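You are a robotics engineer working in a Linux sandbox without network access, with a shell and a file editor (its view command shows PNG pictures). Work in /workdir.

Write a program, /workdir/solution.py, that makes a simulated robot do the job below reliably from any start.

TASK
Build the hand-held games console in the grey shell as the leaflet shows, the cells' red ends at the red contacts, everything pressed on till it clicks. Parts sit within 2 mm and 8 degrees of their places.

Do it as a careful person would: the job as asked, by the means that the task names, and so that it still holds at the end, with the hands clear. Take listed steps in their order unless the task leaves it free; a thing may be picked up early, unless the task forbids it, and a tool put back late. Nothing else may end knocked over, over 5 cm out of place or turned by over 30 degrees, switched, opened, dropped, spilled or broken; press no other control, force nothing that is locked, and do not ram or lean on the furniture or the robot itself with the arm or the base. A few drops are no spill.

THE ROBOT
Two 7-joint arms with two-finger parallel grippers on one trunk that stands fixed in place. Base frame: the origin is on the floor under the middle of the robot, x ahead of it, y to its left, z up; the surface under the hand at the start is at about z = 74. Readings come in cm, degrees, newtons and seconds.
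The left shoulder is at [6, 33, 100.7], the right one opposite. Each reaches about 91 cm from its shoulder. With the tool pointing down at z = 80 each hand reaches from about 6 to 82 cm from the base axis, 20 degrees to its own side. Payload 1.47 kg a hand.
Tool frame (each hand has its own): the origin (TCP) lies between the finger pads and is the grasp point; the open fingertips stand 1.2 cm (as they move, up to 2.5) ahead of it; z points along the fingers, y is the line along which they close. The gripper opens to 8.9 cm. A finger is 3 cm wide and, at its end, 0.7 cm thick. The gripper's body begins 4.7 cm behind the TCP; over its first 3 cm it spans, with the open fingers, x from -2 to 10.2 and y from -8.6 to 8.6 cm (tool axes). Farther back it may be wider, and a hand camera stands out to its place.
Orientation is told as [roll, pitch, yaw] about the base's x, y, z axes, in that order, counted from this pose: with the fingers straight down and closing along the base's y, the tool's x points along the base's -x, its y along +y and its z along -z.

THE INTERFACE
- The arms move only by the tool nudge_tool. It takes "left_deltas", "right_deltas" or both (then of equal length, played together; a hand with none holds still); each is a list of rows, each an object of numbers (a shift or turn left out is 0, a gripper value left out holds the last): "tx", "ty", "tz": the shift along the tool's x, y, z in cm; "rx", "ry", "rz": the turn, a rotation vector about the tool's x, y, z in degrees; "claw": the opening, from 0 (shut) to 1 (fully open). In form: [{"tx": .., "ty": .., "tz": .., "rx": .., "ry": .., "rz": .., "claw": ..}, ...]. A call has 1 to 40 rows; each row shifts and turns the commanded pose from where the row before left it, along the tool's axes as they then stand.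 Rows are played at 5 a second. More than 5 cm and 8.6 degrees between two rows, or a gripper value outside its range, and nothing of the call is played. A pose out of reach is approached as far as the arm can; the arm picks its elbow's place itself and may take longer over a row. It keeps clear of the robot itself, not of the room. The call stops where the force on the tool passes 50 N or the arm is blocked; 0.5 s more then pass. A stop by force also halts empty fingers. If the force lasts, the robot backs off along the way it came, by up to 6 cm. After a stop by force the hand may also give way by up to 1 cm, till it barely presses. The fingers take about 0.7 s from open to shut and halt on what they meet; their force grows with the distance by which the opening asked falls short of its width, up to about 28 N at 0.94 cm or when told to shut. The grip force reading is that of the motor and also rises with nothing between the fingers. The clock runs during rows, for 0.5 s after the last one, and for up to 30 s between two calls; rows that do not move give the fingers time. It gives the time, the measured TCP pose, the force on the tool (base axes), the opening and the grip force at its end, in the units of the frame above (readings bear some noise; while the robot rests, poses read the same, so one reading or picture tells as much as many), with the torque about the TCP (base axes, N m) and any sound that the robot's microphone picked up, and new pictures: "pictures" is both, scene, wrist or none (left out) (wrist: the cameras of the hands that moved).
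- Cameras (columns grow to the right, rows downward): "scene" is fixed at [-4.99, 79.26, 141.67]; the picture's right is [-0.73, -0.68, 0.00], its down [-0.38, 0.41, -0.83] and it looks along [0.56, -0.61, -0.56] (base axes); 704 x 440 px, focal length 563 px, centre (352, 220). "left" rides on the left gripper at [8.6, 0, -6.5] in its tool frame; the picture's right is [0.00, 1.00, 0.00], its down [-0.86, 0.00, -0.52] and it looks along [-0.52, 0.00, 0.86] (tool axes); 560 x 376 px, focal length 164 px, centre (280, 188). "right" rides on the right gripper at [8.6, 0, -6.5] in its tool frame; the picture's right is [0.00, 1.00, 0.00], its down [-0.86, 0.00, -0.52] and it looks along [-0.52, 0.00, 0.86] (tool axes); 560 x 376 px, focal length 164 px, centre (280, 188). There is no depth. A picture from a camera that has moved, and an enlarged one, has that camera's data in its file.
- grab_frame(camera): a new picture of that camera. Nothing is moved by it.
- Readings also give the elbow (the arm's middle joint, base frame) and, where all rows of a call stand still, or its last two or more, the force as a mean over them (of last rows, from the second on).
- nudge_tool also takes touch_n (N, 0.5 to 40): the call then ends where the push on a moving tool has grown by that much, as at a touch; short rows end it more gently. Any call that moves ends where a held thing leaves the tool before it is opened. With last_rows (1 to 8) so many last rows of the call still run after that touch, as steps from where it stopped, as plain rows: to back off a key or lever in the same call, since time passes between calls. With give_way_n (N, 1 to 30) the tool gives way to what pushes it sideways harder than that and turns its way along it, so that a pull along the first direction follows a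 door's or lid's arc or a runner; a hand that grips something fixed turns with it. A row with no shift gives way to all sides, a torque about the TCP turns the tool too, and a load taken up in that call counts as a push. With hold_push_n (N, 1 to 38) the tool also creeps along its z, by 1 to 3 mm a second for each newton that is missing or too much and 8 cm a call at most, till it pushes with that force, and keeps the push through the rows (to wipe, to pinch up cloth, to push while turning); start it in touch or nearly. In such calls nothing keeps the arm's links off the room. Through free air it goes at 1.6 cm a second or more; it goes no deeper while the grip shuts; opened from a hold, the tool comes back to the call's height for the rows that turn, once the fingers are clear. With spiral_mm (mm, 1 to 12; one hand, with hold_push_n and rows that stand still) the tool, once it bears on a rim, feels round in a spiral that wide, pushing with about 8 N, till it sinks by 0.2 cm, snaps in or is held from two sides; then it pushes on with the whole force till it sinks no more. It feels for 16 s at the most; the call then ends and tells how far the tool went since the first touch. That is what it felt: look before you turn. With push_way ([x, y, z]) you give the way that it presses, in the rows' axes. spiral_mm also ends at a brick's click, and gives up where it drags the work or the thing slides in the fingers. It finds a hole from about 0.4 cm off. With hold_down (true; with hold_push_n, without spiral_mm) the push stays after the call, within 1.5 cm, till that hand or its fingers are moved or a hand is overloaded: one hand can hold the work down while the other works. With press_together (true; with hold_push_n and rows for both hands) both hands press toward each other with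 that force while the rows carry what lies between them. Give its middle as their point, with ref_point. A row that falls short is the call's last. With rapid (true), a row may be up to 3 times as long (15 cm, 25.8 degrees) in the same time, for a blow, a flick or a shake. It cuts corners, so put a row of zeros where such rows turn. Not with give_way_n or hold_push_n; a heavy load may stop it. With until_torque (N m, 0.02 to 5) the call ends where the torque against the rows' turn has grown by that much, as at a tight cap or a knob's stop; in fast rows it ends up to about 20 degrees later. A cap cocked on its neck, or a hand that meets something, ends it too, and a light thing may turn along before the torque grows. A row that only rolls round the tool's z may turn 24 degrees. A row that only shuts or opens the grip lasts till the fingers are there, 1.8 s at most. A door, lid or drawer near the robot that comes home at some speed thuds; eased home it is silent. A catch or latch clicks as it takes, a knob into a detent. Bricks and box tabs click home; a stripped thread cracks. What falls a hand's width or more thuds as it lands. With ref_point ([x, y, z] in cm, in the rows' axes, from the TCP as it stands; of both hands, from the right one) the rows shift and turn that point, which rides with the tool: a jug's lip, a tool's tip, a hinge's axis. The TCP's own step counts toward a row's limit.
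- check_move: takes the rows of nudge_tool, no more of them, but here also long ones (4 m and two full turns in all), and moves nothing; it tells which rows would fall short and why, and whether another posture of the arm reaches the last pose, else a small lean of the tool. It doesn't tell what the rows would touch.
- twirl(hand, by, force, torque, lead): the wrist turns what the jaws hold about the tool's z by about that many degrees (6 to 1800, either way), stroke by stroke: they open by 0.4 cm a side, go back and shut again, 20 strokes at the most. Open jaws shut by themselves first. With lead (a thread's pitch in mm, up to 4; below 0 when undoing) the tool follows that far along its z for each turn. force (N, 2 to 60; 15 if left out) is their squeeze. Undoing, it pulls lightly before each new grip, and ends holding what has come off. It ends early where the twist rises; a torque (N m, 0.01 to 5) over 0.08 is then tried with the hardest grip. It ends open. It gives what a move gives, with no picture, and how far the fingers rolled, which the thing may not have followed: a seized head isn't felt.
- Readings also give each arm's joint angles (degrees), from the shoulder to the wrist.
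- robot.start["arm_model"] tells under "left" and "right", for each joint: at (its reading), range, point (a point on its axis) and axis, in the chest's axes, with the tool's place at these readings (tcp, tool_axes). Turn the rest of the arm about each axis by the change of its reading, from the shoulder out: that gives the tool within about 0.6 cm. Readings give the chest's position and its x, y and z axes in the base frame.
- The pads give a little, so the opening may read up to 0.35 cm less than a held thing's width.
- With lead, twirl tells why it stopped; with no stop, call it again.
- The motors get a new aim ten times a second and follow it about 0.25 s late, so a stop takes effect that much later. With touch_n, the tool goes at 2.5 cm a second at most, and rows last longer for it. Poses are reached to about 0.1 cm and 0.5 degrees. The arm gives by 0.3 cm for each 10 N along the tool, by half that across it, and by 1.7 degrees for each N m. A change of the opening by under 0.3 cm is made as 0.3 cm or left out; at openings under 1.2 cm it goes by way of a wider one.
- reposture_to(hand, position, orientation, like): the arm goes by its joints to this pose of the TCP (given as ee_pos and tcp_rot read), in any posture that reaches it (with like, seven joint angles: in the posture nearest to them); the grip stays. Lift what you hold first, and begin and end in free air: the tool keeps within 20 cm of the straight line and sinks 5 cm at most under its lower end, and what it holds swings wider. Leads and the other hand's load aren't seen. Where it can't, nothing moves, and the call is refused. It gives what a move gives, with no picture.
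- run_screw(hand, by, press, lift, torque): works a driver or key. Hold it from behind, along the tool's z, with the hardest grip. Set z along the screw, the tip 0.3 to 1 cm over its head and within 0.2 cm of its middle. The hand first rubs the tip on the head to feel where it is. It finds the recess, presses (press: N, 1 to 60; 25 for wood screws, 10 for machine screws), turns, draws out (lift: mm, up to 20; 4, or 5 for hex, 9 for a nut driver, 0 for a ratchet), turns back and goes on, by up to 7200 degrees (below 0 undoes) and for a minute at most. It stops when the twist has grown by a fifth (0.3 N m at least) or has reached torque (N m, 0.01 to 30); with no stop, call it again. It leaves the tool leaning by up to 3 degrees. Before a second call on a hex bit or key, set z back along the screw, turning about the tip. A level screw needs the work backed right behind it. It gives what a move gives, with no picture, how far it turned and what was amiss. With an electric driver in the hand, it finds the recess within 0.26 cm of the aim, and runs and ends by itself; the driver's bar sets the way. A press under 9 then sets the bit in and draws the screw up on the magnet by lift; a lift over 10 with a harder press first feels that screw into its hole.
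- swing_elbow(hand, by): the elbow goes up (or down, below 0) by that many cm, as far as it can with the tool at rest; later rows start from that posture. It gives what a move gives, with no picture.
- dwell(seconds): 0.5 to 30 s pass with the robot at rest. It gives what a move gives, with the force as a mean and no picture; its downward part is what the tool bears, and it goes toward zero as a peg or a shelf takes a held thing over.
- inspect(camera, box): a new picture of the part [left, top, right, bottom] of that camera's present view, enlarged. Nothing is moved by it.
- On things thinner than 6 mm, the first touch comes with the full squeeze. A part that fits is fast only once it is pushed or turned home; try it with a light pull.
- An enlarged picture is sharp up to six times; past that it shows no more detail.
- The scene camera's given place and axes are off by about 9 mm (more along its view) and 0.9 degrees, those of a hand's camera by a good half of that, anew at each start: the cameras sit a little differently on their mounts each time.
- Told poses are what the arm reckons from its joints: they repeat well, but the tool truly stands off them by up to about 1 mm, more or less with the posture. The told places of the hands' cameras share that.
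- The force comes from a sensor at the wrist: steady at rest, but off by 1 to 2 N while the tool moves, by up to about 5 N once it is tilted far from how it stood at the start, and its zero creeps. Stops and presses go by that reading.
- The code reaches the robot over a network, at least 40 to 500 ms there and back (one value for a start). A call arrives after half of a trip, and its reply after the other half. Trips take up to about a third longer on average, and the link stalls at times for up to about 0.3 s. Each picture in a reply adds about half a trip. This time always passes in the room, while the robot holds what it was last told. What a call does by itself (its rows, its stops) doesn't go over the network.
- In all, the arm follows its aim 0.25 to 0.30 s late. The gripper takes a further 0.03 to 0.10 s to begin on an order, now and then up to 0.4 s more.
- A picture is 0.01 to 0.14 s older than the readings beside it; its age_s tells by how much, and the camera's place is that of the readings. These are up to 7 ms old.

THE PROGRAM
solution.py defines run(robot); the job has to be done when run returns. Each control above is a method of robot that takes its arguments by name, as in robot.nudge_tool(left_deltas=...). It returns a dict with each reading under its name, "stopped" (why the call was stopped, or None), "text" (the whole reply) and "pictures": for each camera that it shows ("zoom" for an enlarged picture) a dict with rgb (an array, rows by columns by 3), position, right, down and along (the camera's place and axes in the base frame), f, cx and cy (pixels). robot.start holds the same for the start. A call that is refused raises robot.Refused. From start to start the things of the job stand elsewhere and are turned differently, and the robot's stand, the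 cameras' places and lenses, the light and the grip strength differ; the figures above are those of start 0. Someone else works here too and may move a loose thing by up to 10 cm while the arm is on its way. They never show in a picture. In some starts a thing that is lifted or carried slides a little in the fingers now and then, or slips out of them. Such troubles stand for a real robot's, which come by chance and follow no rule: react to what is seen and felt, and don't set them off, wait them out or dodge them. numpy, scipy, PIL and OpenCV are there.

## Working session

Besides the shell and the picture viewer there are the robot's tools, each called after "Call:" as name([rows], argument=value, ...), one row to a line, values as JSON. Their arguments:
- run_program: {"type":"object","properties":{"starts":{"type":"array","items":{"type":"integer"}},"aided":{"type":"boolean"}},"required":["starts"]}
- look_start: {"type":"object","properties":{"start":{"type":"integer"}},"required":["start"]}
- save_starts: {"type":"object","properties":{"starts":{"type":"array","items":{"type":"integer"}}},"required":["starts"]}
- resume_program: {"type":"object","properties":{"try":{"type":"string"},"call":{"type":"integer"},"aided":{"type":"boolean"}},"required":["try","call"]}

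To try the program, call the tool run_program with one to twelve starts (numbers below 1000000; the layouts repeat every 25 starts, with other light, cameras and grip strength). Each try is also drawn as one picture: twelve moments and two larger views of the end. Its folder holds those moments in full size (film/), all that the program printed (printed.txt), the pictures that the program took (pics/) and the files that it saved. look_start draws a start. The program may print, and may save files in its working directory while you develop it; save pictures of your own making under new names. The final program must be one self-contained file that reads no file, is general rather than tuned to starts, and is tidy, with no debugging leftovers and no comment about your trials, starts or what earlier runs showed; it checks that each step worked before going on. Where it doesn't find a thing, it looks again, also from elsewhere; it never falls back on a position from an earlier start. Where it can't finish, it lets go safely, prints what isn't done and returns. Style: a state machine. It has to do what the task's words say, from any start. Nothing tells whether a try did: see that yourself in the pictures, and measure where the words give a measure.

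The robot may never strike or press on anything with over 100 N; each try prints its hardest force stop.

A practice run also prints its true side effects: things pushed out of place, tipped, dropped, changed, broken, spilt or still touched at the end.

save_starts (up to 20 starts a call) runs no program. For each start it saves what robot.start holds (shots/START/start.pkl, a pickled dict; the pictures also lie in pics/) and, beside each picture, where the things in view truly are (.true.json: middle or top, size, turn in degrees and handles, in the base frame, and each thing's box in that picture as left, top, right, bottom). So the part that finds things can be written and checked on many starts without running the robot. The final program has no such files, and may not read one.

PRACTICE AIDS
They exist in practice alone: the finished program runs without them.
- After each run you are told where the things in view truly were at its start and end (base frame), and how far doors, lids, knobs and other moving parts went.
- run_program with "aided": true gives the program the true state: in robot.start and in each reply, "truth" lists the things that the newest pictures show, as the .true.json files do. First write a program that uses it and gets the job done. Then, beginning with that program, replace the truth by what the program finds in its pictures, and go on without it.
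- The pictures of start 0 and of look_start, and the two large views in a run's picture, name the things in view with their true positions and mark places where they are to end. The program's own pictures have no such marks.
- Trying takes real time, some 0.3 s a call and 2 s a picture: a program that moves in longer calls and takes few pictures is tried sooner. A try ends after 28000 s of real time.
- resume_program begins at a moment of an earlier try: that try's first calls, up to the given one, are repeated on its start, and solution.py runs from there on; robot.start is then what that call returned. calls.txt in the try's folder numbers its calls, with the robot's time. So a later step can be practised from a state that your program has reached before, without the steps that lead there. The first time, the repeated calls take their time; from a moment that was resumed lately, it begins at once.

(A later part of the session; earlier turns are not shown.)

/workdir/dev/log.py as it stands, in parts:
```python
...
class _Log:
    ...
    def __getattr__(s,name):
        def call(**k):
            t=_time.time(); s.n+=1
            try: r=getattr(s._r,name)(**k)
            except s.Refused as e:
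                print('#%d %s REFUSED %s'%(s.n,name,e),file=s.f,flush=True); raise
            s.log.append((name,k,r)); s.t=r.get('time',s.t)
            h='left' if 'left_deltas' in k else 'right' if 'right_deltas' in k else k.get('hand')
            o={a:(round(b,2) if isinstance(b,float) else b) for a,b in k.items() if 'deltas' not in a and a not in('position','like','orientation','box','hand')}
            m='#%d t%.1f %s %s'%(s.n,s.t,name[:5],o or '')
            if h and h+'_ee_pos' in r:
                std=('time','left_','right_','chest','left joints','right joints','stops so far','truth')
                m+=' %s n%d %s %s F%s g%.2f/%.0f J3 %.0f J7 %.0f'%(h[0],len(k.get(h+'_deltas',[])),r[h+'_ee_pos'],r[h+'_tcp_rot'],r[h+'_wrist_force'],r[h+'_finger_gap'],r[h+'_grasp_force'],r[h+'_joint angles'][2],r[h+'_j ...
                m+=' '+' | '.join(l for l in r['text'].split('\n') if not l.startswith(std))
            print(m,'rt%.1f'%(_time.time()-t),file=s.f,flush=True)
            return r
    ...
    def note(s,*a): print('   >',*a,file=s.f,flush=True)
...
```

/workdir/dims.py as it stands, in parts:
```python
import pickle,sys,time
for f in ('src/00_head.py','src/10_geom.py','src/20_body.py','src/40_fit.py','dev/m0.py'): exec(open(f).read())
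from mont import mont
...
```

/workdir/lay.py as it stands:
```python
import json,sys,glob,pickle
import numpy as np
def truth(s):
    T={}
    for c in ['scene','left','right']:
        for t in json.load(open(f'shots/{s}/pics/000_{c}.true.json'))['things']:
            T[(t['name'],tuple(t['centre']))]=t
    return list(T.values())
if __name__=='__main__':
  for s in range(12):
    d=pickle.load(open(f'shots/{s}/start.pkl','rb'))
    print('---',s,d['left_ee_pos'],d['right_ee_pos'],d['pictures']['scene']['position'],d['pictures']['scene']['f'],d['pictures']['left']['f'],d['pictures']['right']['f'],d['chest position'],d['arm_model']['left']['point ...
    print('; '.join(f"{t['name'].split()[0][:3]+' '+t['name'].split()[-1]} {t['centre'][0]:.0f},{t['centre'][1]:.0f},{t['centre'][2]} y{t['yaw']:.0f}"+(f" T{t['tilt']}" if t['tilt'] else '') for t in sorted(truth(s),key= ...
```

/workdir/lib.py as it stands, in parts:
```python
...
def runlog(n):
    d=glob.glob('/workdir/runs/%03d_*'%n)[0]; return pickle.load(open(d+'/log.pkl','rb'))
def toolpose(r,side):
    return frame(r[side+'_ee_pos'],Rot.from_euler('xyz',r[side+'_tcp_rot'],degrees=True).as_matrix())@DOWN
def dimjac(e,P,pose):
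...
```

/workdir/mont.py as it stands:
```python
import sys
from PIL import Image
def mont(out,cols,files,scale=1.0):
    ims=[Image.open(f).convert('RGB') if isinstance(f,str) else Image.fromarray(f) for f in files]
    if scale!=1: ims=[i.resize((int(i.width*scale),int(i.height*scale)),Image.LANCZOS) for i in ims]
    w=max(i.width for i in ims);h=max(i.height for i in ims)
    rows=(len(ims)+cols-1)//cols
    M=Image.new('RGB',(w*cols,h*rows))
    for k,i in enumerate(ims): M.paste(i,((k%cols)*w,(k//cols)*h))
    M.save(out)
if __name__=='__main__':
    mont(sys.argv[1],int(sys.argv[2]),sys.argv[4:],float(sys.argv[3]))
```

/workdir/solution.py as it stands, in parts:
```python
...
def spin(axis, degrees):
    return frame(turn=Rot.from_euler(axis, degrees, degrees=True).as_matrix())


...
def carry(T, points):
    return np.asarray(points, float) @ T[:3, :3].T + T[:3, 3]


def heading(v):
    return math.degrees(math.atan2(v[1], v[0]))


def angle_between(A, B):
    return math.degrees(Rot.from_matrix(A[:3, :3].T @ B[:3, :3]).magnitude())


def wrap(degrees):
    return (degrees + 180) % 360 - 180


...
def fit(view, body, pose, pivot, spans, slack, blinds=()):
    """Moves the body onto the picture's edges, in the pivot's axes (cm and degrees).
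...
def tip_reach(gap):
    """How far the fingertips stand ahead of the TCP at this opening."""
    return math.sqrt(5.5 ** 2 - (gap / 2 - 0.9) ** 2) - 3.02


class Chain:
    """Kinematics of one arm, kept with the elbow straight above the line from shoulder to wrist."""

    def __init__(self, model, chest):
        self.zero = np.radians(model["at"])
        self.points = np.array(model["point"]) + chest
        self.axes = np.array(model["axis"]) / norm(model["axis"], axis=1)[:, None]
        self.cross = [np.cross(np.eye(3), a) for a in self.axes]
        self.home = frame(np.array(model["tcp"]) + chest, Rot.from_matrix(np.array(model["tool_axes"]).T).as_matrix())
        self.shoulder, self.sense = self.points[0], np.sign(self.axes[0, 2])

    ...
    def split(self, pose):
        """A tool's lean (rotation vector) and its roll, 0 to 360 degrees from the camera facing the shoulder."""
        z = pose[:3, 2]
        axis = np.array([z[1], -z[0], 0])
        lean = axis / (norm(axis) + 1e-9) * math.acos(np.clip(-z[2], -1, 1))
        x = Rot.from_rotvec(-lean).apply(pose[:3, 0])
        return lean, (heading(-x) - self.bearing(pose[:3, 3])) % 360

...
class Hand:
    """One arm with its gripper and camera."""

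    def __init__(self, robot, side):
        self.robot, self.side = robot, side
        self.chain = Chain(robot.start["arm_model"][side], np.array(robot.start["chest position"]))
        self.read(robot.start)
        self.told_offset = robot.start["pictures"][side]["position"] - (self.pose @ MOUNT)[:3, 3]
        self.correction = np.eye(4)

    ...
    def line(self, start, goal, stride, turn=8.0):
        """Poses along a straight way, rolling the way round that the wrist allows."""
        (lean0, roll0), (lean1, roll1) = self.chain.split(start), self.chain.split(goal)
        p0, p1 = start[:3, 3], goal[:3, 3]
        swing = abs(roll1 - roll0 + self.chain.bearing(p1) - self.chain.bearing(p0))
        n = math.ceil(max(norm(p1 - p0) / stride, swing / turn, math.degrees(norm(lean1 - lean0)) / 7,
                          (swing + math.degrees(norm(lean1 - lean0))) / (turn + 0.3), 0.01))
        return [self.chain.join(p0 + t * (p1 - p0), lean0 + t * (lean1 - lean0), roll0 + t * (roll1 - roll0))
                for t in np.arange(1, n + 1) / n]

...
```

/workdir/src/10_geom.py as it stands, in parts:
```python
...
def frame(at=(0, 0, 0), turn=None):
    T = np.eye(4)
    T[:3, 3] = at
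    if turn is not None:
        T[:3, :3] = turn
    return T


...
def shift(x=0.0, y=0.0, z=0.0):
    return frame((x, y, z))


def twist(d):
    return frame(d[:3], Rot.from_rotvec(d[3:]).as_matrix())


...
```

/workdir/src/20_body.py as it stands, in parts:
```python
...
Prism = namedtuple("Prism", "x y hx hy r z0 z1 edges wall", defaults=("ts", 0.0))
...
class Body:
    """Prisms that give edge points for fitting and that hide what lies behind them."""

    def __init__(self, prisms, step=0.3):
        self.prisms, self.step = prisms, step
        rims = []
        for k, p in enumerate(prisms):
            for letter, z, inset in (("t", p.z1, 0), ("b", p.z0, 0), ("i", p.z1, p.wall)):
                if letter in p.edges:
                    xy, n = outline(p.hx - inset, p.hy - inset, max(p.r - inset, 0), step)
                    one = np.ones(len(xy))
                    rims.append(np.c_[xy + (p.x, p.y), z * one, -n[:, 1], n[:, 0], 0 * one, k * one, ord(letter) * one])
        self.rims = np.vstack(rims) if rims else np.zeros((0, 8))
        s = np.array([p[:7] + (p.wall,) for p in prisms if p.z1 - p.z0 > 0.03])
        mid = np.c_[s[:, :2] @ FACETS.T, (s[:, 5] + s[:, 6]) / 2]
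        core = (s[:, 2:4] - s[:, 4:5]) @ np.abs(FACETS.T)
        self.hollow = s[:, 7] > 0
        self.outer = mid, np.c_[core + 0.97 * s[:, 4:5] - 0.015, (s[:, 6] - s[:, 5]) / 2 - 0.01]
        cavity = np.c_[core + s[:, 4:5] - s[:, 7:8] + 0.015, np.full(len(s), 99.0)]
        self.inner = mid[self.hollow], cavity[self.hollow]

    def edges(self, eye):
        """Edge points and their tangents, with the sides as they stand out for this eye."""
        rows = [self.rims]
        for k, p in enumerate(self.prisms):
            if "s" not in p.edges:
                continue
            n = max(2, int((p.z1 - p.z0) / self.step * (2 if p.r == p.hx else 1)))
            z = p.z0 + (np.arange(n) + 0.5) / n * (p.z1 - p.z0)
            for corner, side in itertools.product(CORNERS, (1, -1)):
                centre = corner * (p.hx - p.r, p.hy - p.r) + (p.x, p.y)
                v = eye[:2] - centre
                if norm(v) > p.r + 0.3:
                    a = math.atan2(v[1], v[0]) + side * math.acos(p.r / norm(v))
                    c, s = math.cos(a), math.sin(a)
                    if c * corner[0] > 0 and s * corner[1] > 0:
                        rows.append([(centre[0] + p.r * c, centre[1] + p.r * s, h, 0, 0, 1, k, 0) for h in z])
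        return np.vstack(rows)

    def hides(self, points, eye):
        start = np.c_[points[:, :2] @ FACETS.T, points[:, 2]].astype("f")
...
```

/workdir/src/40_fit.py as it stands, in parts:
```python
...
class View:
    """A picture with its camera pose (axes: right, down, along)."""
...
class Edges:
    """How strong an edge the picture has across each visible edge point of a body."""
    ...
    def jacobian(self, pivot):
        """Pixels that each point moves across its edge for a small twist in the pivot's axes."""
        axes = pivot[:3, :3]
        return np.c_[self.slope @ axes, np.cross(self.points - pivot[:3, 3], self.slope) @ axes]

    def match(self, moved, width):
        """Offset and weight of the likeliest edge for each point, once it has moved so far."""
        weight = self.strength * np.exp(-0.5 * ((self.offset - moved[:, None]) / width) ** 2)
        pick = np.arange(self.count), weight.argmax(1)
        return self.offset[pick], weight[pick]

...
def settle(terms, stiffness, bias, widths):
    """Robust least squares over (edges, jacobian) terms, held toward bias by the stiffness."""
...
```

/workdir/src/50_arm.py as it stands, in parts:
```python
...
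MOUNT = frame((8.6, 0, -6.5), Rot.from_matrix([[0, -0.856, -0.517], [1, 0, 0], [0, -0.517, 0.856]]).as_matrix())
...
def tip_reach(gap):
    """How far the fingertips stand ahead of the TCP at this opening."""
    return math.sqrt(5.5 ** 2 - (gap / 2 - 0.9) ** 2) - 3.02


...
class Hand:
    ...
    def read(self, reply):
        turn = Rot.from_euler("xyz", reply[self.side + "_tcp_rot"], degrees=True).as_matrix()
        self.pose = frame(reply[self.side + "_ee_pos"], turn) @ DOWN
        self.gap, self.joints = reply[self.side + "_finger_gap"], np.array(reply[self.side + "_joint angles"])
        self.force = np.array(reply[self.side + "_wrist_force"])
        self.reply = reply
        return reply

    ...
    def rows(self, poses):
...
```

View /workdir/v/a.png

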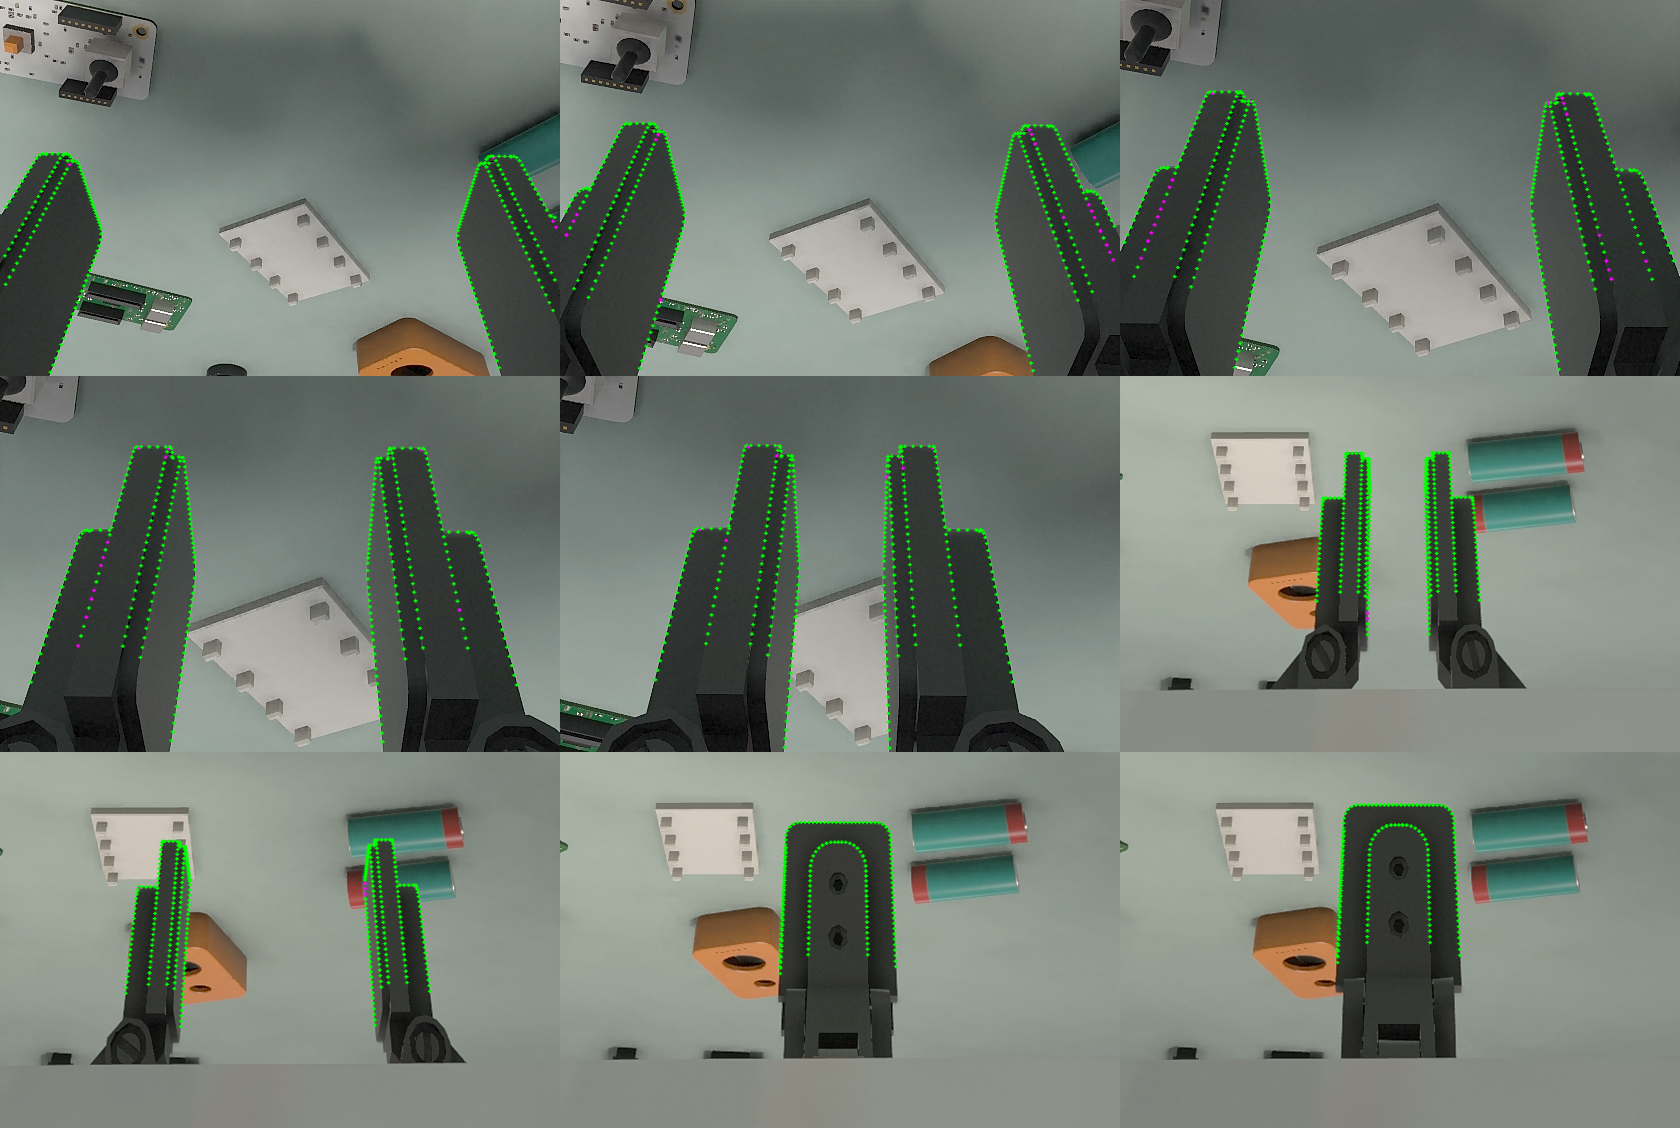

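```bash
cd /workdir
python mont.py v/a.png 3 1 shots/0/pics/000_left.png shots/0/pics/000_right.png shots/3/pics/000_left.png shots/3/pics/000_right.png shots/7/pics/000_left.png shots/7/pics/000_right.png; python lay.py
```

```text
--- 0 [44.53, 12.65, 106.11] [43.81, -27.18, 102.06] [ -4.99  79.26 141.67] 563.2 164.0 164.0 [-0.01, 0.02, 100.69] [6.0, 33.0, 0.0]
bla pad 67,48,74.9 y-106; bla cover 72,-12,75.0 y-125; blu module 61,-20,74.7 y-119; cre rest 54,37,74.5 y-90; cre cover 69,-34,75.0 y134; gre board 67,36,74.4 y126; gre shell 62,6,75.4 y-177; gre cap 36,3,74.8 y-1; gre cap 43,7,74.8 y-162; ora cover 52,52,75.0 y19; pur board 42,-29,75.3 y150; red button 46,-10,74.7 y127 T97; tea cell 38,40,74.9 y-76; tea cell 39,34,74.9 y102; whi board 55,19,75.3 y46; yel button 58,-28,74.7 y-147 T97
--- 1 [48.05, 9.43, 103.92] [40.57, -22.3, 103.86] [ 22.35  70.87 158.  ] 500.2 164.0 164.0 [0.01, 0.0, 100.7] [6.0, 33.0, 0.0]
bla pad 57,8,74.9 y-165; bla cover 51,-27,75.0 y128; blu module 61,-30,74.7 y-40; cre rest 55,24,74.5 y-108; cre cover 65,-19,75.0 y38; gre board 84,43,74.4 y137; gre shell 65,5,75.4 y-91; gre cap 43,29,74.8 y36; gre cap 71,-32,74.8 y-29; ora cover 62,53,75.0 y-20; pur board 54,-4,75.3 y-93; red button 47,-2,74.7 y-151 T97; tea cell 56,26,75.3 y-108; tea cell 49,38,74.9 y-76; whi board 63,36,75.3 y132; yel button 51,10,74.7 y-101 T97
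--- 2 [45.19, 9.83, 104.33] [38.95, -24.98, 105.46] [  7.79  69.51 145.79] 580.5 164.0 164.0 [-0.0, -0.02, 100.7] [6.0, 33.0, 0.0]
bla pad 75,34,74.9 y141; bla cover 65,-10,75.0 y105; blu module 81,-25,74.7 y148; cre rest 57,32,74.5 y-88; cre cover 66,-24,75.0 y48; gre board 68,23,74.4 y-43; gre shell 69,7,75.4 y162; gre cap 49,33,74.8 y166; gre cap 56,-13,74.8 y-104; ora cover 83,34,75.0 y179; pur board 52,-1,75.3 y-6; red button 47,-8,74.7 y172 T97; tea cell 66,41,74.9 y-179; tea cell 57,29,75.3 y-88; whi board 48,18,75.3 y-135; yel button 45,-20,74.7 y-92 T97
--- 3 [43.36, 16.01, 106.84] [44.0, -14.46, 106.72] [ 34.5   96.93 139.83] 465.7 164.0 164.0 [-0.01, 0.0, 100.69] [6.0, 33.0, 0.0]
bla pad 75,44,74.9 y-49; bla cover 57,-3,75.0 y-108; blu module 74,-27,74.7 y175; cre rest 59,42,74.5 y-90; cre cover 56,-16,75.0 y-174; gre board 68,54,74.4 y-85; gre shell 65,12,75.4 y-1; gre cap 85,42,74.8 y-147; gre cap 78,-16,74.8 y140; ora cover 48,24,75.0 y-162; pur board 45,4,75.3 y-20; red button 49,-15,74.7 y-4 T97; tea cell 56,57,74.9 y-109; tea cell 42,35,74.9 y-170; whi board 75,26,75.3 y-159; yel button 80,-1,74.7 y34 T97
--- 4 [37.6, 11.03, 107.43] [45.73, -25.28, 101.57] [  8.26  84.56 116.83] 577.5 164.0 164.0 [0.01, 0.01, 100.69] [6.0, 33.0, 0.0]
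bla pad 58,29,74.9 y-7; bla cover 78,2,75.0 y-91; blu module 51,-4,74.7 y-12; cre cover 72,-12,75.0 y-60; gre board 53,22,74.4 y11; gre shell 67,13,75.4 y-90; gre cap 60,12,74.8 y179; gre cap 62,-26,74.8 y2; ora cover 81,46,75.0 y-42; pur board 58,-19,75.3 y171; red button 66,-3,74.7 y-178 T97; tea cell 51,48,74.9 y70; tea cell 47,31,74.9 y176; whi board 78,24,75.3 y2; yel button 72,-22,74.7 y172 T97
--- 5 [44.04, 14.19, 101.62] [41.18, -21.16, 104.07] [ 22.59  72.31 159.44] 518.9 164.0 164.0 [-0.0, 0.01, 100.71] [6.0, 33.0, 0.0]
bla pad 49,29,74.9 y-58; bla cover 70,0,75.0 y-78; blu module 42,1,74.7 y-121; cre rest 54,37,74.5 y-90; cre cover 47,-10,75.0 y163; gre board 64,30,74.4 y-75; gre shell 56,15,75.4 y172; gre cap 68,40,74.8 y15; gre cap 60,-34,74.8 y-130; ora cover 70,50,75.0 y18; pur board 51,-26,75.3 y171; red button 66,-8,74.7 y-25 T97; tea cell 39,38,74.9 y78; tea cell 37,28,74.9 y-77; whi board 59,-1,75.3 y-155; yel button 70,-9,74.7 y-156 T97
--- 6 [41.04, 21.42, 108.16] [54.21, -20.68, 98.93] [ 16.99  72.29 146.13] 457.0 164.0 164.0 [-0.0, 0.0, 100.71] [6.0, 33.0, 0.0]
bla pad 72,33,74.9 y-65; bla cover 67,-32,75.0 y115; blu module 78,4,74.7 y28; cre rest 59,42,74.5 y-90; cre cover 83,-14,75.0 y105; gre board 77,18,74.4 y102; gre shell 66,14,75.4 y-86; gre cap 78,34,74.8 y-58; gre cap 60,-22,74.8 y59; ora cover 82,44,75.0 y-53; pur board 61,-7,75.3 y-67; red button 47,2,74.7 y-23 T97; tea cell 42,48,74.9 y-142; tea cell 51,28,74.9 y-102; whi board 50,20,75.3 y-14; yel button 56,-0,74.7 y-167 T97
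--- 7 [44.22, 13.62, 103.91] [41.98, -19.4, 104.58] [ 31.17  83.6  147.54] 487.6 164.0 164.0 [-0.0, 0.0, 100.7] [6.0, 33.0, 0.0]
bla pad 76,47,74.9 y-166; bla cover 73,-4,75.0 y-95; blu module 51,-22,74.7 y-21; cre rest 54,42,74.5 y-90; cre cover 68,-18,75.0 y27; gre board 73,20,74.4 y-65; gre shell 50,5,75.4 y149; gre cap 54,34,74.8 y164; gre cap 61,-10,74.8 y-163; ora cover 64,38,75.0 y-25; pur board 84,-19,75.3 y143; red button 47,-16,74.7 y146 T97; tea cell 34,38,74.9 y104; tea cell 50,23,74.9 y35; whi board 62,23,75.3 y13; yel button 66,4,74.7 y137 T97
--- 8 [46.11, 19.63, 99.89] [42.46, -18.49, 100.77] [ 12.33  75.31 135.84] 599.2 164.0 164.0 [-0.01, 0.01, 100.69] [6.0, 33.0, 0.0]
bla pad 40,26,74.9 y-94; bla cover 47,-28,75.0 y-141; blu module 67,-10,74.7 y160; cre rest 58,40,74.5 y-90; cre cover 64,-27,75.0 y135; gre board 67,26,74.4 y-51; gre shell 61,7,75.4 y-89; gre cap 73,-5,74.8 y-7; gre cap 81,-17,74.8 y-68; ora cover 84,40,75.0 y-48; pur board 45,-11,75.3 y-138; red button 47,9,74.7 y-146 T97; tea cell 58,42,75.3 y-90; tea cell 54,27,74.9 y146; whi board 74,7,75.3 y-15; yel button 53,16,74.7 y-127 T97
--- 9 [33.63, 61.95, 103.98] [37.06, -12.65, 108.34] [ 33.58  88.74 154.53] 569.9 164.0 164.0 [0.0, 0.02, 100.7] [6.0, 33.0, 0.0]
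bla pad 73,52,74.9 y-87; bla cover 73,-7,75.0 y-61; blu module 46,-8,74.7 y-71; cre rest 59,42,74.5 y-90; cre cover 78,11,75.0 y11; gre board 57,12,74.4 y-79; gre shell 68,13,75.4 y-89; gre cap 61,28,74.8 y140; gre cap 78,21,74.8 y-137; ora cover 90,42,75.0 y-68; pur board 47,24,75.3 y-109; red button 65,-10,74.7 y-91 T97; tea cell 45,38,74.9 y17; tea cell 68,42,74.9 y173; whi board 73,33,75.3 y80; yel button 58,-13,74.7 y64 T97
--- 10 [42.31, 18.79, 102.51] [44.74, -11.97, 104.16] [ 35.28  83.03 165.87] 480.1 164.0 164.0 [-0.0, -0.01, 100.67] [6.0, 33.0, 0.0]
bla pad 39,30,74.9 y106; bla cover 76,19,75.0 y-99; blu module 48,-21,74.7 y42; cre rest 58,41,74.5 y-127; cre cover 81,-24,75.0 y19; gre board 78,32,74.4 y-75; gre shell 60,15,75.4 y-124; gre cap 76,10,74.8 y46; gre cap 61,-6,74.8 y161; ora cover 79,56,75.0 y-93; pur board 43,1,75.3 y34; red button 62,-10,74.7 y-24 T97; tea cell 58,57,74.9 y70; tea cell 57,39,75.3 y-127; whi board 68,46,75.3 y11; yel button 69,-9,74.7 y-161 T97
--- 11 [41.01, 21.51, 108.35] [37.4, -11.32, 106.48] [  4.46  65.5  146.69] 604.4 164.0 164.0 [0.0, 0.0, 100.7] [6.0, 33.0, 0.0]
bla pad 73,57,74.9 y15; bla cover 66,-24,75.0 y-48; blu module 53,-2,74.7 y16; cre rest 54,42,74.5 y-90; cre cover 52,-22,75.0 y-66; gre board 70,41,74.4 y-122; gre shell 58,15,75.4 y-130; gre cap 41,10,74.8 y81; gre cap 58,-13,74.8 y-126; ora cover 86,46,75.0 y-119; pur board 66,-7,75.3 y-180; tea cell 57,54,74.9 y97; tea cell 40,30,74.9 y39; whi board 57,32,75.3 y-95; yel button 71,8,74.7 y167 T97
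```

View /workdir/v/a.png

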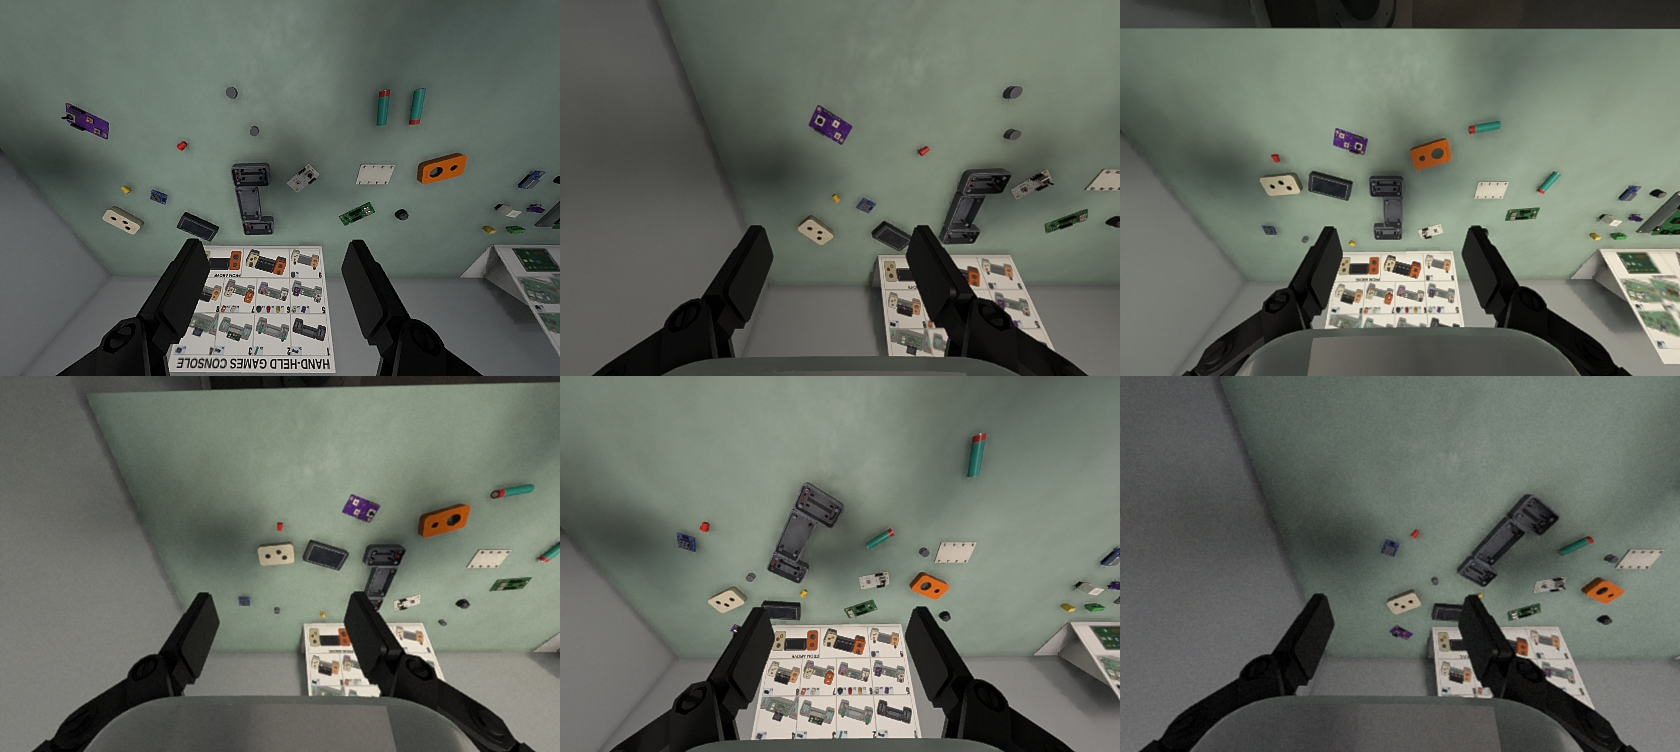

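```bash
cd /workdir && python - <<'EOF'
import re
s=open('src/20_body.py').read()
s=s.replace('''    def __init__(self, prisms, step=0.3):
        self.prisms, self.step = prisms, step
''','''    def __init__(self, prisms, step=0.3, keep=None):
        self.prisms, self.step, self.keep = prisms, step, keep
''').replace('''        return np.vstack(rows)

    def hides''','''        rows = np.vstack(rows)
        return rows[self.keep(rows)] if self.keep else rows

    def hides''')
open('src/20_body.py','w').write(s)
EOF
cat > t.py <<'EOF'
from lib import *
L=runlog(7); C=pickle.load(open('cal006.pkl','rb'))
FINGER=Body([Prism(0,-3.23,1.465,3,.35,0.01,.21,'bs'),Prism(0,-3.12,1.594,3,.4,.21,.704,'tbs'),Prism(0,-3.9,.807,3,.65,.704,1.393,'ts')],.15,lambda r:r[:,1]>-3.6)
def finger_poses(gap): return [shift(0,s*gap/2,tip_reach(gap))@frame(turn=np.array([[-s,0,0],[0,0,s],[0,1,0]])) for s in (1,-1)]
def calibrate(views,corr,first):
    "views: (view,gap) with tool=identity"
    for widths in ([None] if first else [])+[(4,3,2),(2,1.5,1.2),(1.2,1,1)]:
        terms=[]
        for v,gap in views:
            v.pose=MOUNT@corr; F=finger_poses(gap)
            for k in (0,1):
                e=Edges(v,FINGER,F[k],.3 if widths else 2.5,[(FINGER,F[1-k])])
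                if e.count: terms.append((e,-e.jacobian(v.pose)))
        if widths is None:
            e=terms[0][0]; e.strength=np.vstack([t[0].strength for t in terms]) if terms[0][0].half==terms[1][0].half else None
        else:
            now=np.r_[corr[:3,3],Rot.from_matrix(corr[:3,:3]).as_rotvec()]
            corr=corr@twist(settle(terms,np.r_[[1]*3,[4/np.radians(.35)**2]*3],-now,widths))
    return corr,np.mean([e.match(np.zeros(e.count),1.2)[1].mean() for e,_ in terms])
def show(c): return np.r_[c[:3,3],Rot.from_matrix(c[:3,:3]).as_rotvec(degrees=True)]
print('ref',show(twist(C['left'])))
for idx in ((15,),(15,30),(20,35),(15,20,25,30,35)):
    V=[(View(L[i][2]['pictures']['zoom']),L[i-1][2]['left_finger_gap']) for i in idx]
    c,s=calibrate(V,twist(C['left']*np.r_[1,1,1,0,0,0]),0); print(idx,show(c),s)
for side in('left','right'):
    c,s=calibrate([(View(L[0][2]['pictures'][side]),8.89)],twist(C[side]*np.r_[1,1,1,0,0,0]),0); print(side,show(c),s,show(twist(C[side])))
EOF
python t.py
```

```text
ref [ 0.251 -0.768  0.306  0.146 -0.052 -0.295]
(15,) [ 0.246 -0.769  0.318  0.132  0.005 -0.31 ] 0.9151027204917722
(15, 30) [ 0.231 -0.75   0.293  0.265  0.055 -0.358] 0.880266983331617
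(20, 35) [ 0.235 -0.797  0.299 -0.016  0.034 -0.364] 0.803952712519467
(15, 20, 25, 30, 35) [ 0.232 -0.75   0.275  0.273  0.053 -0.365] 0.8321624897636639
left [ 0.268 -0.803  0.346  0.042 -0.051 -0.275] 0.8493466131037071 [ 0.251 -0.768  0.306  0.146 -0.052 -0.295]
right [0.021 0.056 0.446 0.086 0.029 0.082] 0.877198881850223 [-0.033  0.014  0.458  0.044  0.214  0.066]
```

```bash
cd /workdir && cat > src/50_arm.py <<'EOF'


# ---------------------------------------------------------------- arms

DOWN = spin("y", 180)
MOUNT = frame((8.6, 0, -6.5), Rot.from_matrix([[0, -0.856, -0.517], [1, 0, 0], [0, -0.517, 0.856]]).as_matrix())
SIDEWAYS = spin("x", 90)
FULL_GAP = 8.89


def tip_reach(gap):
    """How far the fingertips stand ahead of the TCP at this opening."""
    return math.sqrt(5.5 ** 2 - (gap / 2 - 0.9) ** 2) - 3.05


def finger_pair(gap, layers, **options):
    """Both fingers in SIDEWAYS axes, from layers of (half width, set-back, length, corner, inner, outer, edges)."""
    prisms = []
    for half, back, length, corner, inner, outer, edges in layers:
        plan = 0, tip_reach(gap) - back - length / 2, half, length / 2, corner
        prisms += [Prism(*plan, gap / 2 + inner, gap / 2 + outer, edges),
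                   Prism(*plan, -gap / 2 - outer, -gap / 2 - inner, edges.translate(str.maketrans("tb", "bt")))]
    return Body(prisms, **options)


def finger_outline(gap):
    return finger_pair(gap, [(1.465, 0.2, 6, 0.35, 0.01, 0.21, "bs"), (1.594, 0.09, 6, 0.4, 0.21, 0.704, "tbs"),
                             (0.807, 0.87, 6, 0.65, 0.704, 1.393, "ts")],
                       step=0.15, keep=lambda rows: rows[:, 1] > tip_reach(gap) - 3.6)


def gripper_blind(gap):
    return finger_pair(gap, [(1.7, 0, 6, 0.4, -0.06, 0.85, ""), (1, 0.7, 6, 0.5, 0, 1.55, ""), (2, 4.1, 6, 0, -0.3, 2.8, ""),
                             (2, 5.2, 6, 0, -2.5, 4.8, ""), (2.5, tip_reach(gap) + 4.2, 9, 0, -gap / 2, 9, "")])


class Chain:
    """Kinematics of one arm, kept with the elbow straight above the line from shoulder to wrist."""

    def __init__(self, model, chest):
        self.zero = np.radians(model["at"])
        self.points = np.array(model["point"]) + chest
        self.axes = np.array(model["axis"]) / norm(model["axis"], axis=1)[:, None]
        self.cross = [np.cross(np.eye(3), a) for a in self.axes]
        self.home = frame(np.array(model["tcp"]) + chest, Rot.from_matrix(np.array(model["tool_axes"]).T).as_matrix())
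        self.shoulder, self.sense = self.points[0], np.sign(self.axes[0, 2])

    def forward(self, joints):
        R, t, points, axes = np.eye(3), np.zeros(3), [], []
        for p, a, K, d in zip(self.points, self.axes, self.cross, np.radians(joints) - self.zero):
            points.append(R @ p + t)
            axes.append(R @ a)
            S = np.eye(3) + math.sin(d) * K + (1 - math.cos(d)) * K @ K
            R, t = R @ S, t + R @ (p - S @ p)
        return frame(t, R) @ self.home, np.array(points), np.array(axes)

    def bearing(self, point):
        return heading(point - self.shoulder)

    def split(self, pose):
        """A tool's lean (rotation vector) and its roll, 0 to 360 degrees from the camera facing the shoulder."""
        z = pose[:3, 2]
        axis = np.array([z[1], -z[0], 0])
        lean = axis / (norm(axis) + 1e-9) * math.acos(np.clip(-z[2], -1, 1))
        x = Rot.from_rotvec(-lean).apply(pose[:3, 0])
        return lean, (heading(-x) - self.bearing(pose[:3, 3])) % 360

    def join(self, point, lean, roll):
        return frame(point, Rot.from_rotvec(lean).as_matrix()) @ spin("z", roll + self.bearing(point)) @ DOWN

    def solve(self, pose):
        roll = self.split(pose)[1]
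        joints = np.array([self.sense * self.bearing(pose[:3, 3]), 25, 0, 100, 0, 55, self.sense * (180 - roll)])
        free = [0, 1, 3, 4, 5, 6]
        for _ in range(20):
            T, points, axes = self.forward(joints)
            error = np.r_[pose[:3, 3] - T[:3, 3], 20 * Rot.from_matrix(pose[:3, :3] @ T[:3, :3].T).as_rotvec()]
            if np.abs(error).max() < 0.05:
                return joints
            J = np.c_[np.cross(axes, T[:3, 3] - points), 20 * axes].T[:, free]
            step = np.degrees(np.linalg.solve(J.T @ J + 0.5 * np.eye(6), J.T @ error))
            joints[free] += step * min(1, 25 / np.abs(step).max())
        return None


class Hand:
    """One arm with its gripper and camera."""

    def __init__(self, robot, side):
        self.robot, self.side = robot, side
        self.chain = Chain(robot.start["arm_model"][side], np.array(robot.start["chest position"]))
        self.read(robot.start)
        self.told_offset = robot.start["pictures"][side]["position"] - (self.pose @ MOUNT)[:3, 3]
        self.correction = np.eye(4)

    def read(self, reply):
        turn = Rot.from_euler("xyz", reply[self.side + "_tcp_rot"], degrees=True).as_matrix()
        self.pose = frame(reply[self.side + "_ee_pos"], turn) @ DOWN
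        self.gap, self.joints = reply[self.side + "_finger_gap"], np.array(reply[self.side + "_joint angles"])
        self.force = np.array(reply[self.side + "_wrist_force"])
        self.reply = reply
        return reply

    def play(self, rows, **options):
        for k in range(0, len(rows), 40):
            if self.read(self.robot.nudge_tool(**{self.side + "_deltas": rows[k:k + 40]}, **options))["stopped"]:
                break
        return self.reply

    def rows(self, poses):
        rows, last = [], self.pose
        for pose in poses:
            step = inv(last) @ pose
            values = np.r_[step[:3, 3], Rot.from_matrix(step[:3, :3]).as_rotvec(degrees=True)]
            rows.append(dict(zip(("tx", "ty", "tz", "rx", "ry", "rz"), map(float, values))))
            last = pose
        return rows

    def line(self, start, goal, stride, turn):
        """Poses along a straight way, rolling the way round that the wrist allows."""
        (lean0, roll0), (lean1, roll1) = self.chain.split(start), self.chain.split(goal)
        if angle_between(start, self.pose) < 3:
            wrist = 180 - self.chain.sense * self.joints[6]
            roll0 = wrist + wrap(roll0 - wrist)
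        if angle_between(start, goal) < 12:
            roll1 = roll0 + wrap(roll1 - roll0)
        p0, p1 = start[:3, 3], goal[:3, 3]
        swing = abs(roll1 - roll0 + self.chain.bearing(p1) - self.chain.bearing(p0))
        tilt = math.degrees(norm(lean1 - lean0))
        n = math.ceil(max(norm(p1 - p0) / stride, tilt / 7, math.hypot(swing, tilt) / turn, 0.01))
        return [self.chain.join(p0 + t * (p1 - p0), lean0 + t * (lean1 - lean0), roll0 + t * (roll1 - roll0))
                for t in np.arange(1, n + 1) / n]

    def move(self, goal, stride=1.5, gap=None, **options):
        rows = self.rows(self.line(self.pose, goal, stride, 7.0))
        if gap is not None:
            rows[0]["claw"] = min(1.0, gap / FULL_GAP)
        return self.play(rows, **options)

    def travel(self, stops, gap=None):
        poses = [self.pose]
        for stop in stops:
            poses += self.line(poses[-1], stop, 4.8, 21.0)
        rows = self.rows(poses[1:])
        if gap is not None:
            rows[min(2, len(rows) - 1)]["claw"] = min(1.0, gap / FULL_GAP)
        return self.play(rows + [{}], rapid=True)

    def grip(self, gap):
        return self.play([{"claw": min(1.0, gap / FULL_GAP)}])

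    def repose(self, goal):
        turn = Rot.from_matrix((goal @ DOWN)[:3, :3]).as_euler("xyz", degrees=True)
        return self.read(self.robot.reposture_to(hand=self.side, position=goal[:3, 3].tolist(), orientation=turn.tolist(),
                                                 like=self.chain.solve(goal).tolist()))

    def snap(self, box):
        picture = self.robot.inspect(camera=self.side, box=[float(v) for v in box])["pictures"]["zoom"]
        view = View(dict(picture, position=picture["position"] - self.told_offset), self.correction)
        self.pose = view.told @ inv(MOUNT)
        view.blinds = [(gripper_blind(self.gap), self.pose @ SIDEWAYS)]
        return view

    def look(self, points, margin=0.0):
        """A picture enlarged to hold these points."""
        v = carry(inv(self.pose @ MOUNT @ self.correction), points)
        depth = np.maximum(v[:, 2:], 1)
        uv, pad = 164 * v[:, :2] / depth + (280, 188), 164 * margin / depth
        low, high = (uv - pad).min(0).clip(0, (560, 376)), (uv + pad).max(0).clip(0, (560, 376))
        half = np.array([280, 188]) * max(((high - low) / (560, 376)).max(), 1 / 6)
        middle = ((low + high) / 2).clip(half, (560, 376) - half)
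        return self.snap([*middle - half, *middle + half])

    def calibrate(self):
        """Finds how the camera sits on its mount from the outline of the open fingers."""
        view = self.snap((125, 140, 435, 348))
        view.blinds, pose = [], self.pose @ SIDEWAYS
        found = fit(view, finger_outline(self.gap), pose, view.pose, (1.5, 1.5, 1.5, 0, 0, 0), (2, 2, 2, 0.35, 0.35, 0.35))
        if found.score > 0.5:
            self.correction = inv(view.told) @ pose @ inv(found.pose) @ view.pose
        return found.score > 0.5
EOF
cat > dev/e5.py <<'EOF'
def go(robot):
    L,R=Hand(robot,'left'),Hand(robot,'right')
    def st(x,y,lean): return shift(x,y,97-lean/10)@spin('y',-lean)@spin('z',180)@DOWN
    for h,ys in ((R,[-20]),(L,[8,38])):
        S=[(42,0),(53,10),(66,20)][::-1 if h is R else 1]
        for y in ys:
            for x,lean in S:
                h.travel([st(x,y,lean)]); h.snap((116,0,444,220))
                if x==42 and y!=38: robot.note(h.calibrate(),h.correction[:3,3],Rot.from_matrix(h.correction[:3,:3]).as_rotvec(degrees=True)); robot.log.append(('cal',h.side,h.correction))
            S=S[::-1]
        if h is R: h.travel([st(44,-32,0)])
EOF
cat > mk.sh <<'EOF'
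#!/bin/bash
cd /workdir; cat src/[0-8]*.py dev/log.py $1 > solution.py; python -m py_compile solution.py
EOF
chmod +x mk.sh; ./mk.sh dev/e5.py; cat > t.py <<'EOF'
from lib import *
class R: pass
for s in range(12):
    d=pickle.load(open(f'shots/{s}/start.pkl','rb'))
    for side in('left','right'):
        r=R(); r.start=d; r.inspect=lambda camera,box:{'pictures':{'zoom':d['pictures'][camera]}}
        h=Hand(r,side); t=time.time(); ok=h.calibrate(); print(s,side,ok,h.correction[:3,3],Rot.from_matrix(h.correction[:3,:3]).as_rotvec(degrees=True),h.told_offset,'%.2f'%(time.time()-t))
EOF
python t.py
```

```text
0 left True [ 0.269 -0.8    0.347] [ 0.053 -0.059 -0.276] [-0.151 -0.1   -0.035] 0.07
0 right True [0.02  0.056 0.446] [0.085 0.03  0.082] [-0.06 -0.05  0.02] 0.06
1 left True [-0.063 -0.222 -0.003] [0.1   0.017 0.004] [-0.13 -0.18 -0.02] 0.06
1 right True [-0.01   0.242  0.587] [ 0.058 -0.115  0.229] [-0.06 -0.01  0.05] 0.06
2 left True [-0.268 -0.326  0.694] [0.081 0.079 0.134] [ 0.16 -0.02 -0.01] 0.06
2 right True [-0.152 -0.367 -0.392] [ 0.057 -0.068  0.033] [0.03 0.02 0.03] 0.06
3 left True [-0.204 -0.307 -0.811] [0.031 0.154 0.178] [-0.149 -0.105 -0.015] 0.06
3 right True [-0.038  0.446 -0.271] [ 0.008 -0.191  0.164] [-0.099 -0.009  0.035] 0.06
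4 left True [ 0.285  0.143 -0.087] [ 0.039 -0.063 -0.077] [ 0.081 -0.13  -0.015] 0.04
4 right True [-0.1    0.246 -0.125] [ 0.081 -0.056  0.052] [ 0.009 -0.01   0.025] 0.04
5 left True [ 0.026  0.064 -0.736] [ 0.06  -0.102 -0.049] [ 0.05   0.155 -0.04 ] 0.04
5 right True [-0.476  0.135  1.28 ] [ 0.075 -0.112  0.003] [-0.03  0.01  0.04] 0.04
6 left True [-0.13  -0.139 -0.645] [ 0.106 -0.033  0.132] [-0.2   0.03 -0.02] 0.04
6 right True [-0.238 -0.126  0.199] [0.103 0.095 0.239] [-0.06  0.01  0.  ] 0.04
7 left True [-0.049 -0.332  0.26 ] [0.07  0.236 0.097] [ 0.08   0.085 -0.02 ] 0.04
7 right True [ 0.284  0.319 -0.3  ] [ 0.085 -0.115 -0.169] [-0.001 -0.01  -0.005] 0.04
8 left True [-0.278  0.245 -0.034] [ 0.026 -0.061 -0.198] [ 0.051 -0.105 -0.025] 0.04
8 right True [ 0.164 -0.027  0.251] [ 0.097 -0.184 -0.063] [-0.02  -0.035  0.01 ] 0.04
9 left True [ 0.25   0.077 -0.44 ] [ 0.106 -0.173 -0.359] [ 0.051  0.16  -0.005] 0.04
9 right True [ 0.269 -0.299 -0.086] [ 0.081 -0.015  0.136] [ 0.01  0.04 -0.01] 0.04
10 left True [0.407 0.091 0.8  ] [ 0.005 -0.013  0.021] [ 0.15   0.051 -0.02 ] 0.04
10 right True [-0.165 -0.752  0.681] [ 0.099 -0.105 -0.306] [0.019 0.015 0.005] 0.04
11 left True [ 0.049 -0.259 -0.339] [ 0.092 -0.103 -0.089] [-0.146  0.044 -0.025] 0.04
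11 right True [-0.175 -0.009 -0.256] [ 0.1   -0.011  0.088] [-0.041 -0.005  0.005] 0.04
```

```bash
cd /workdir && sed -i 's/(1.5, 1.5, 1.5, 0, 0, 0)/(1.8, 1.8, 1.8, 0, 0, 0)/' src/50_arm.py && ./mk.sh dev/e5.py
```

```text
(no output)
```

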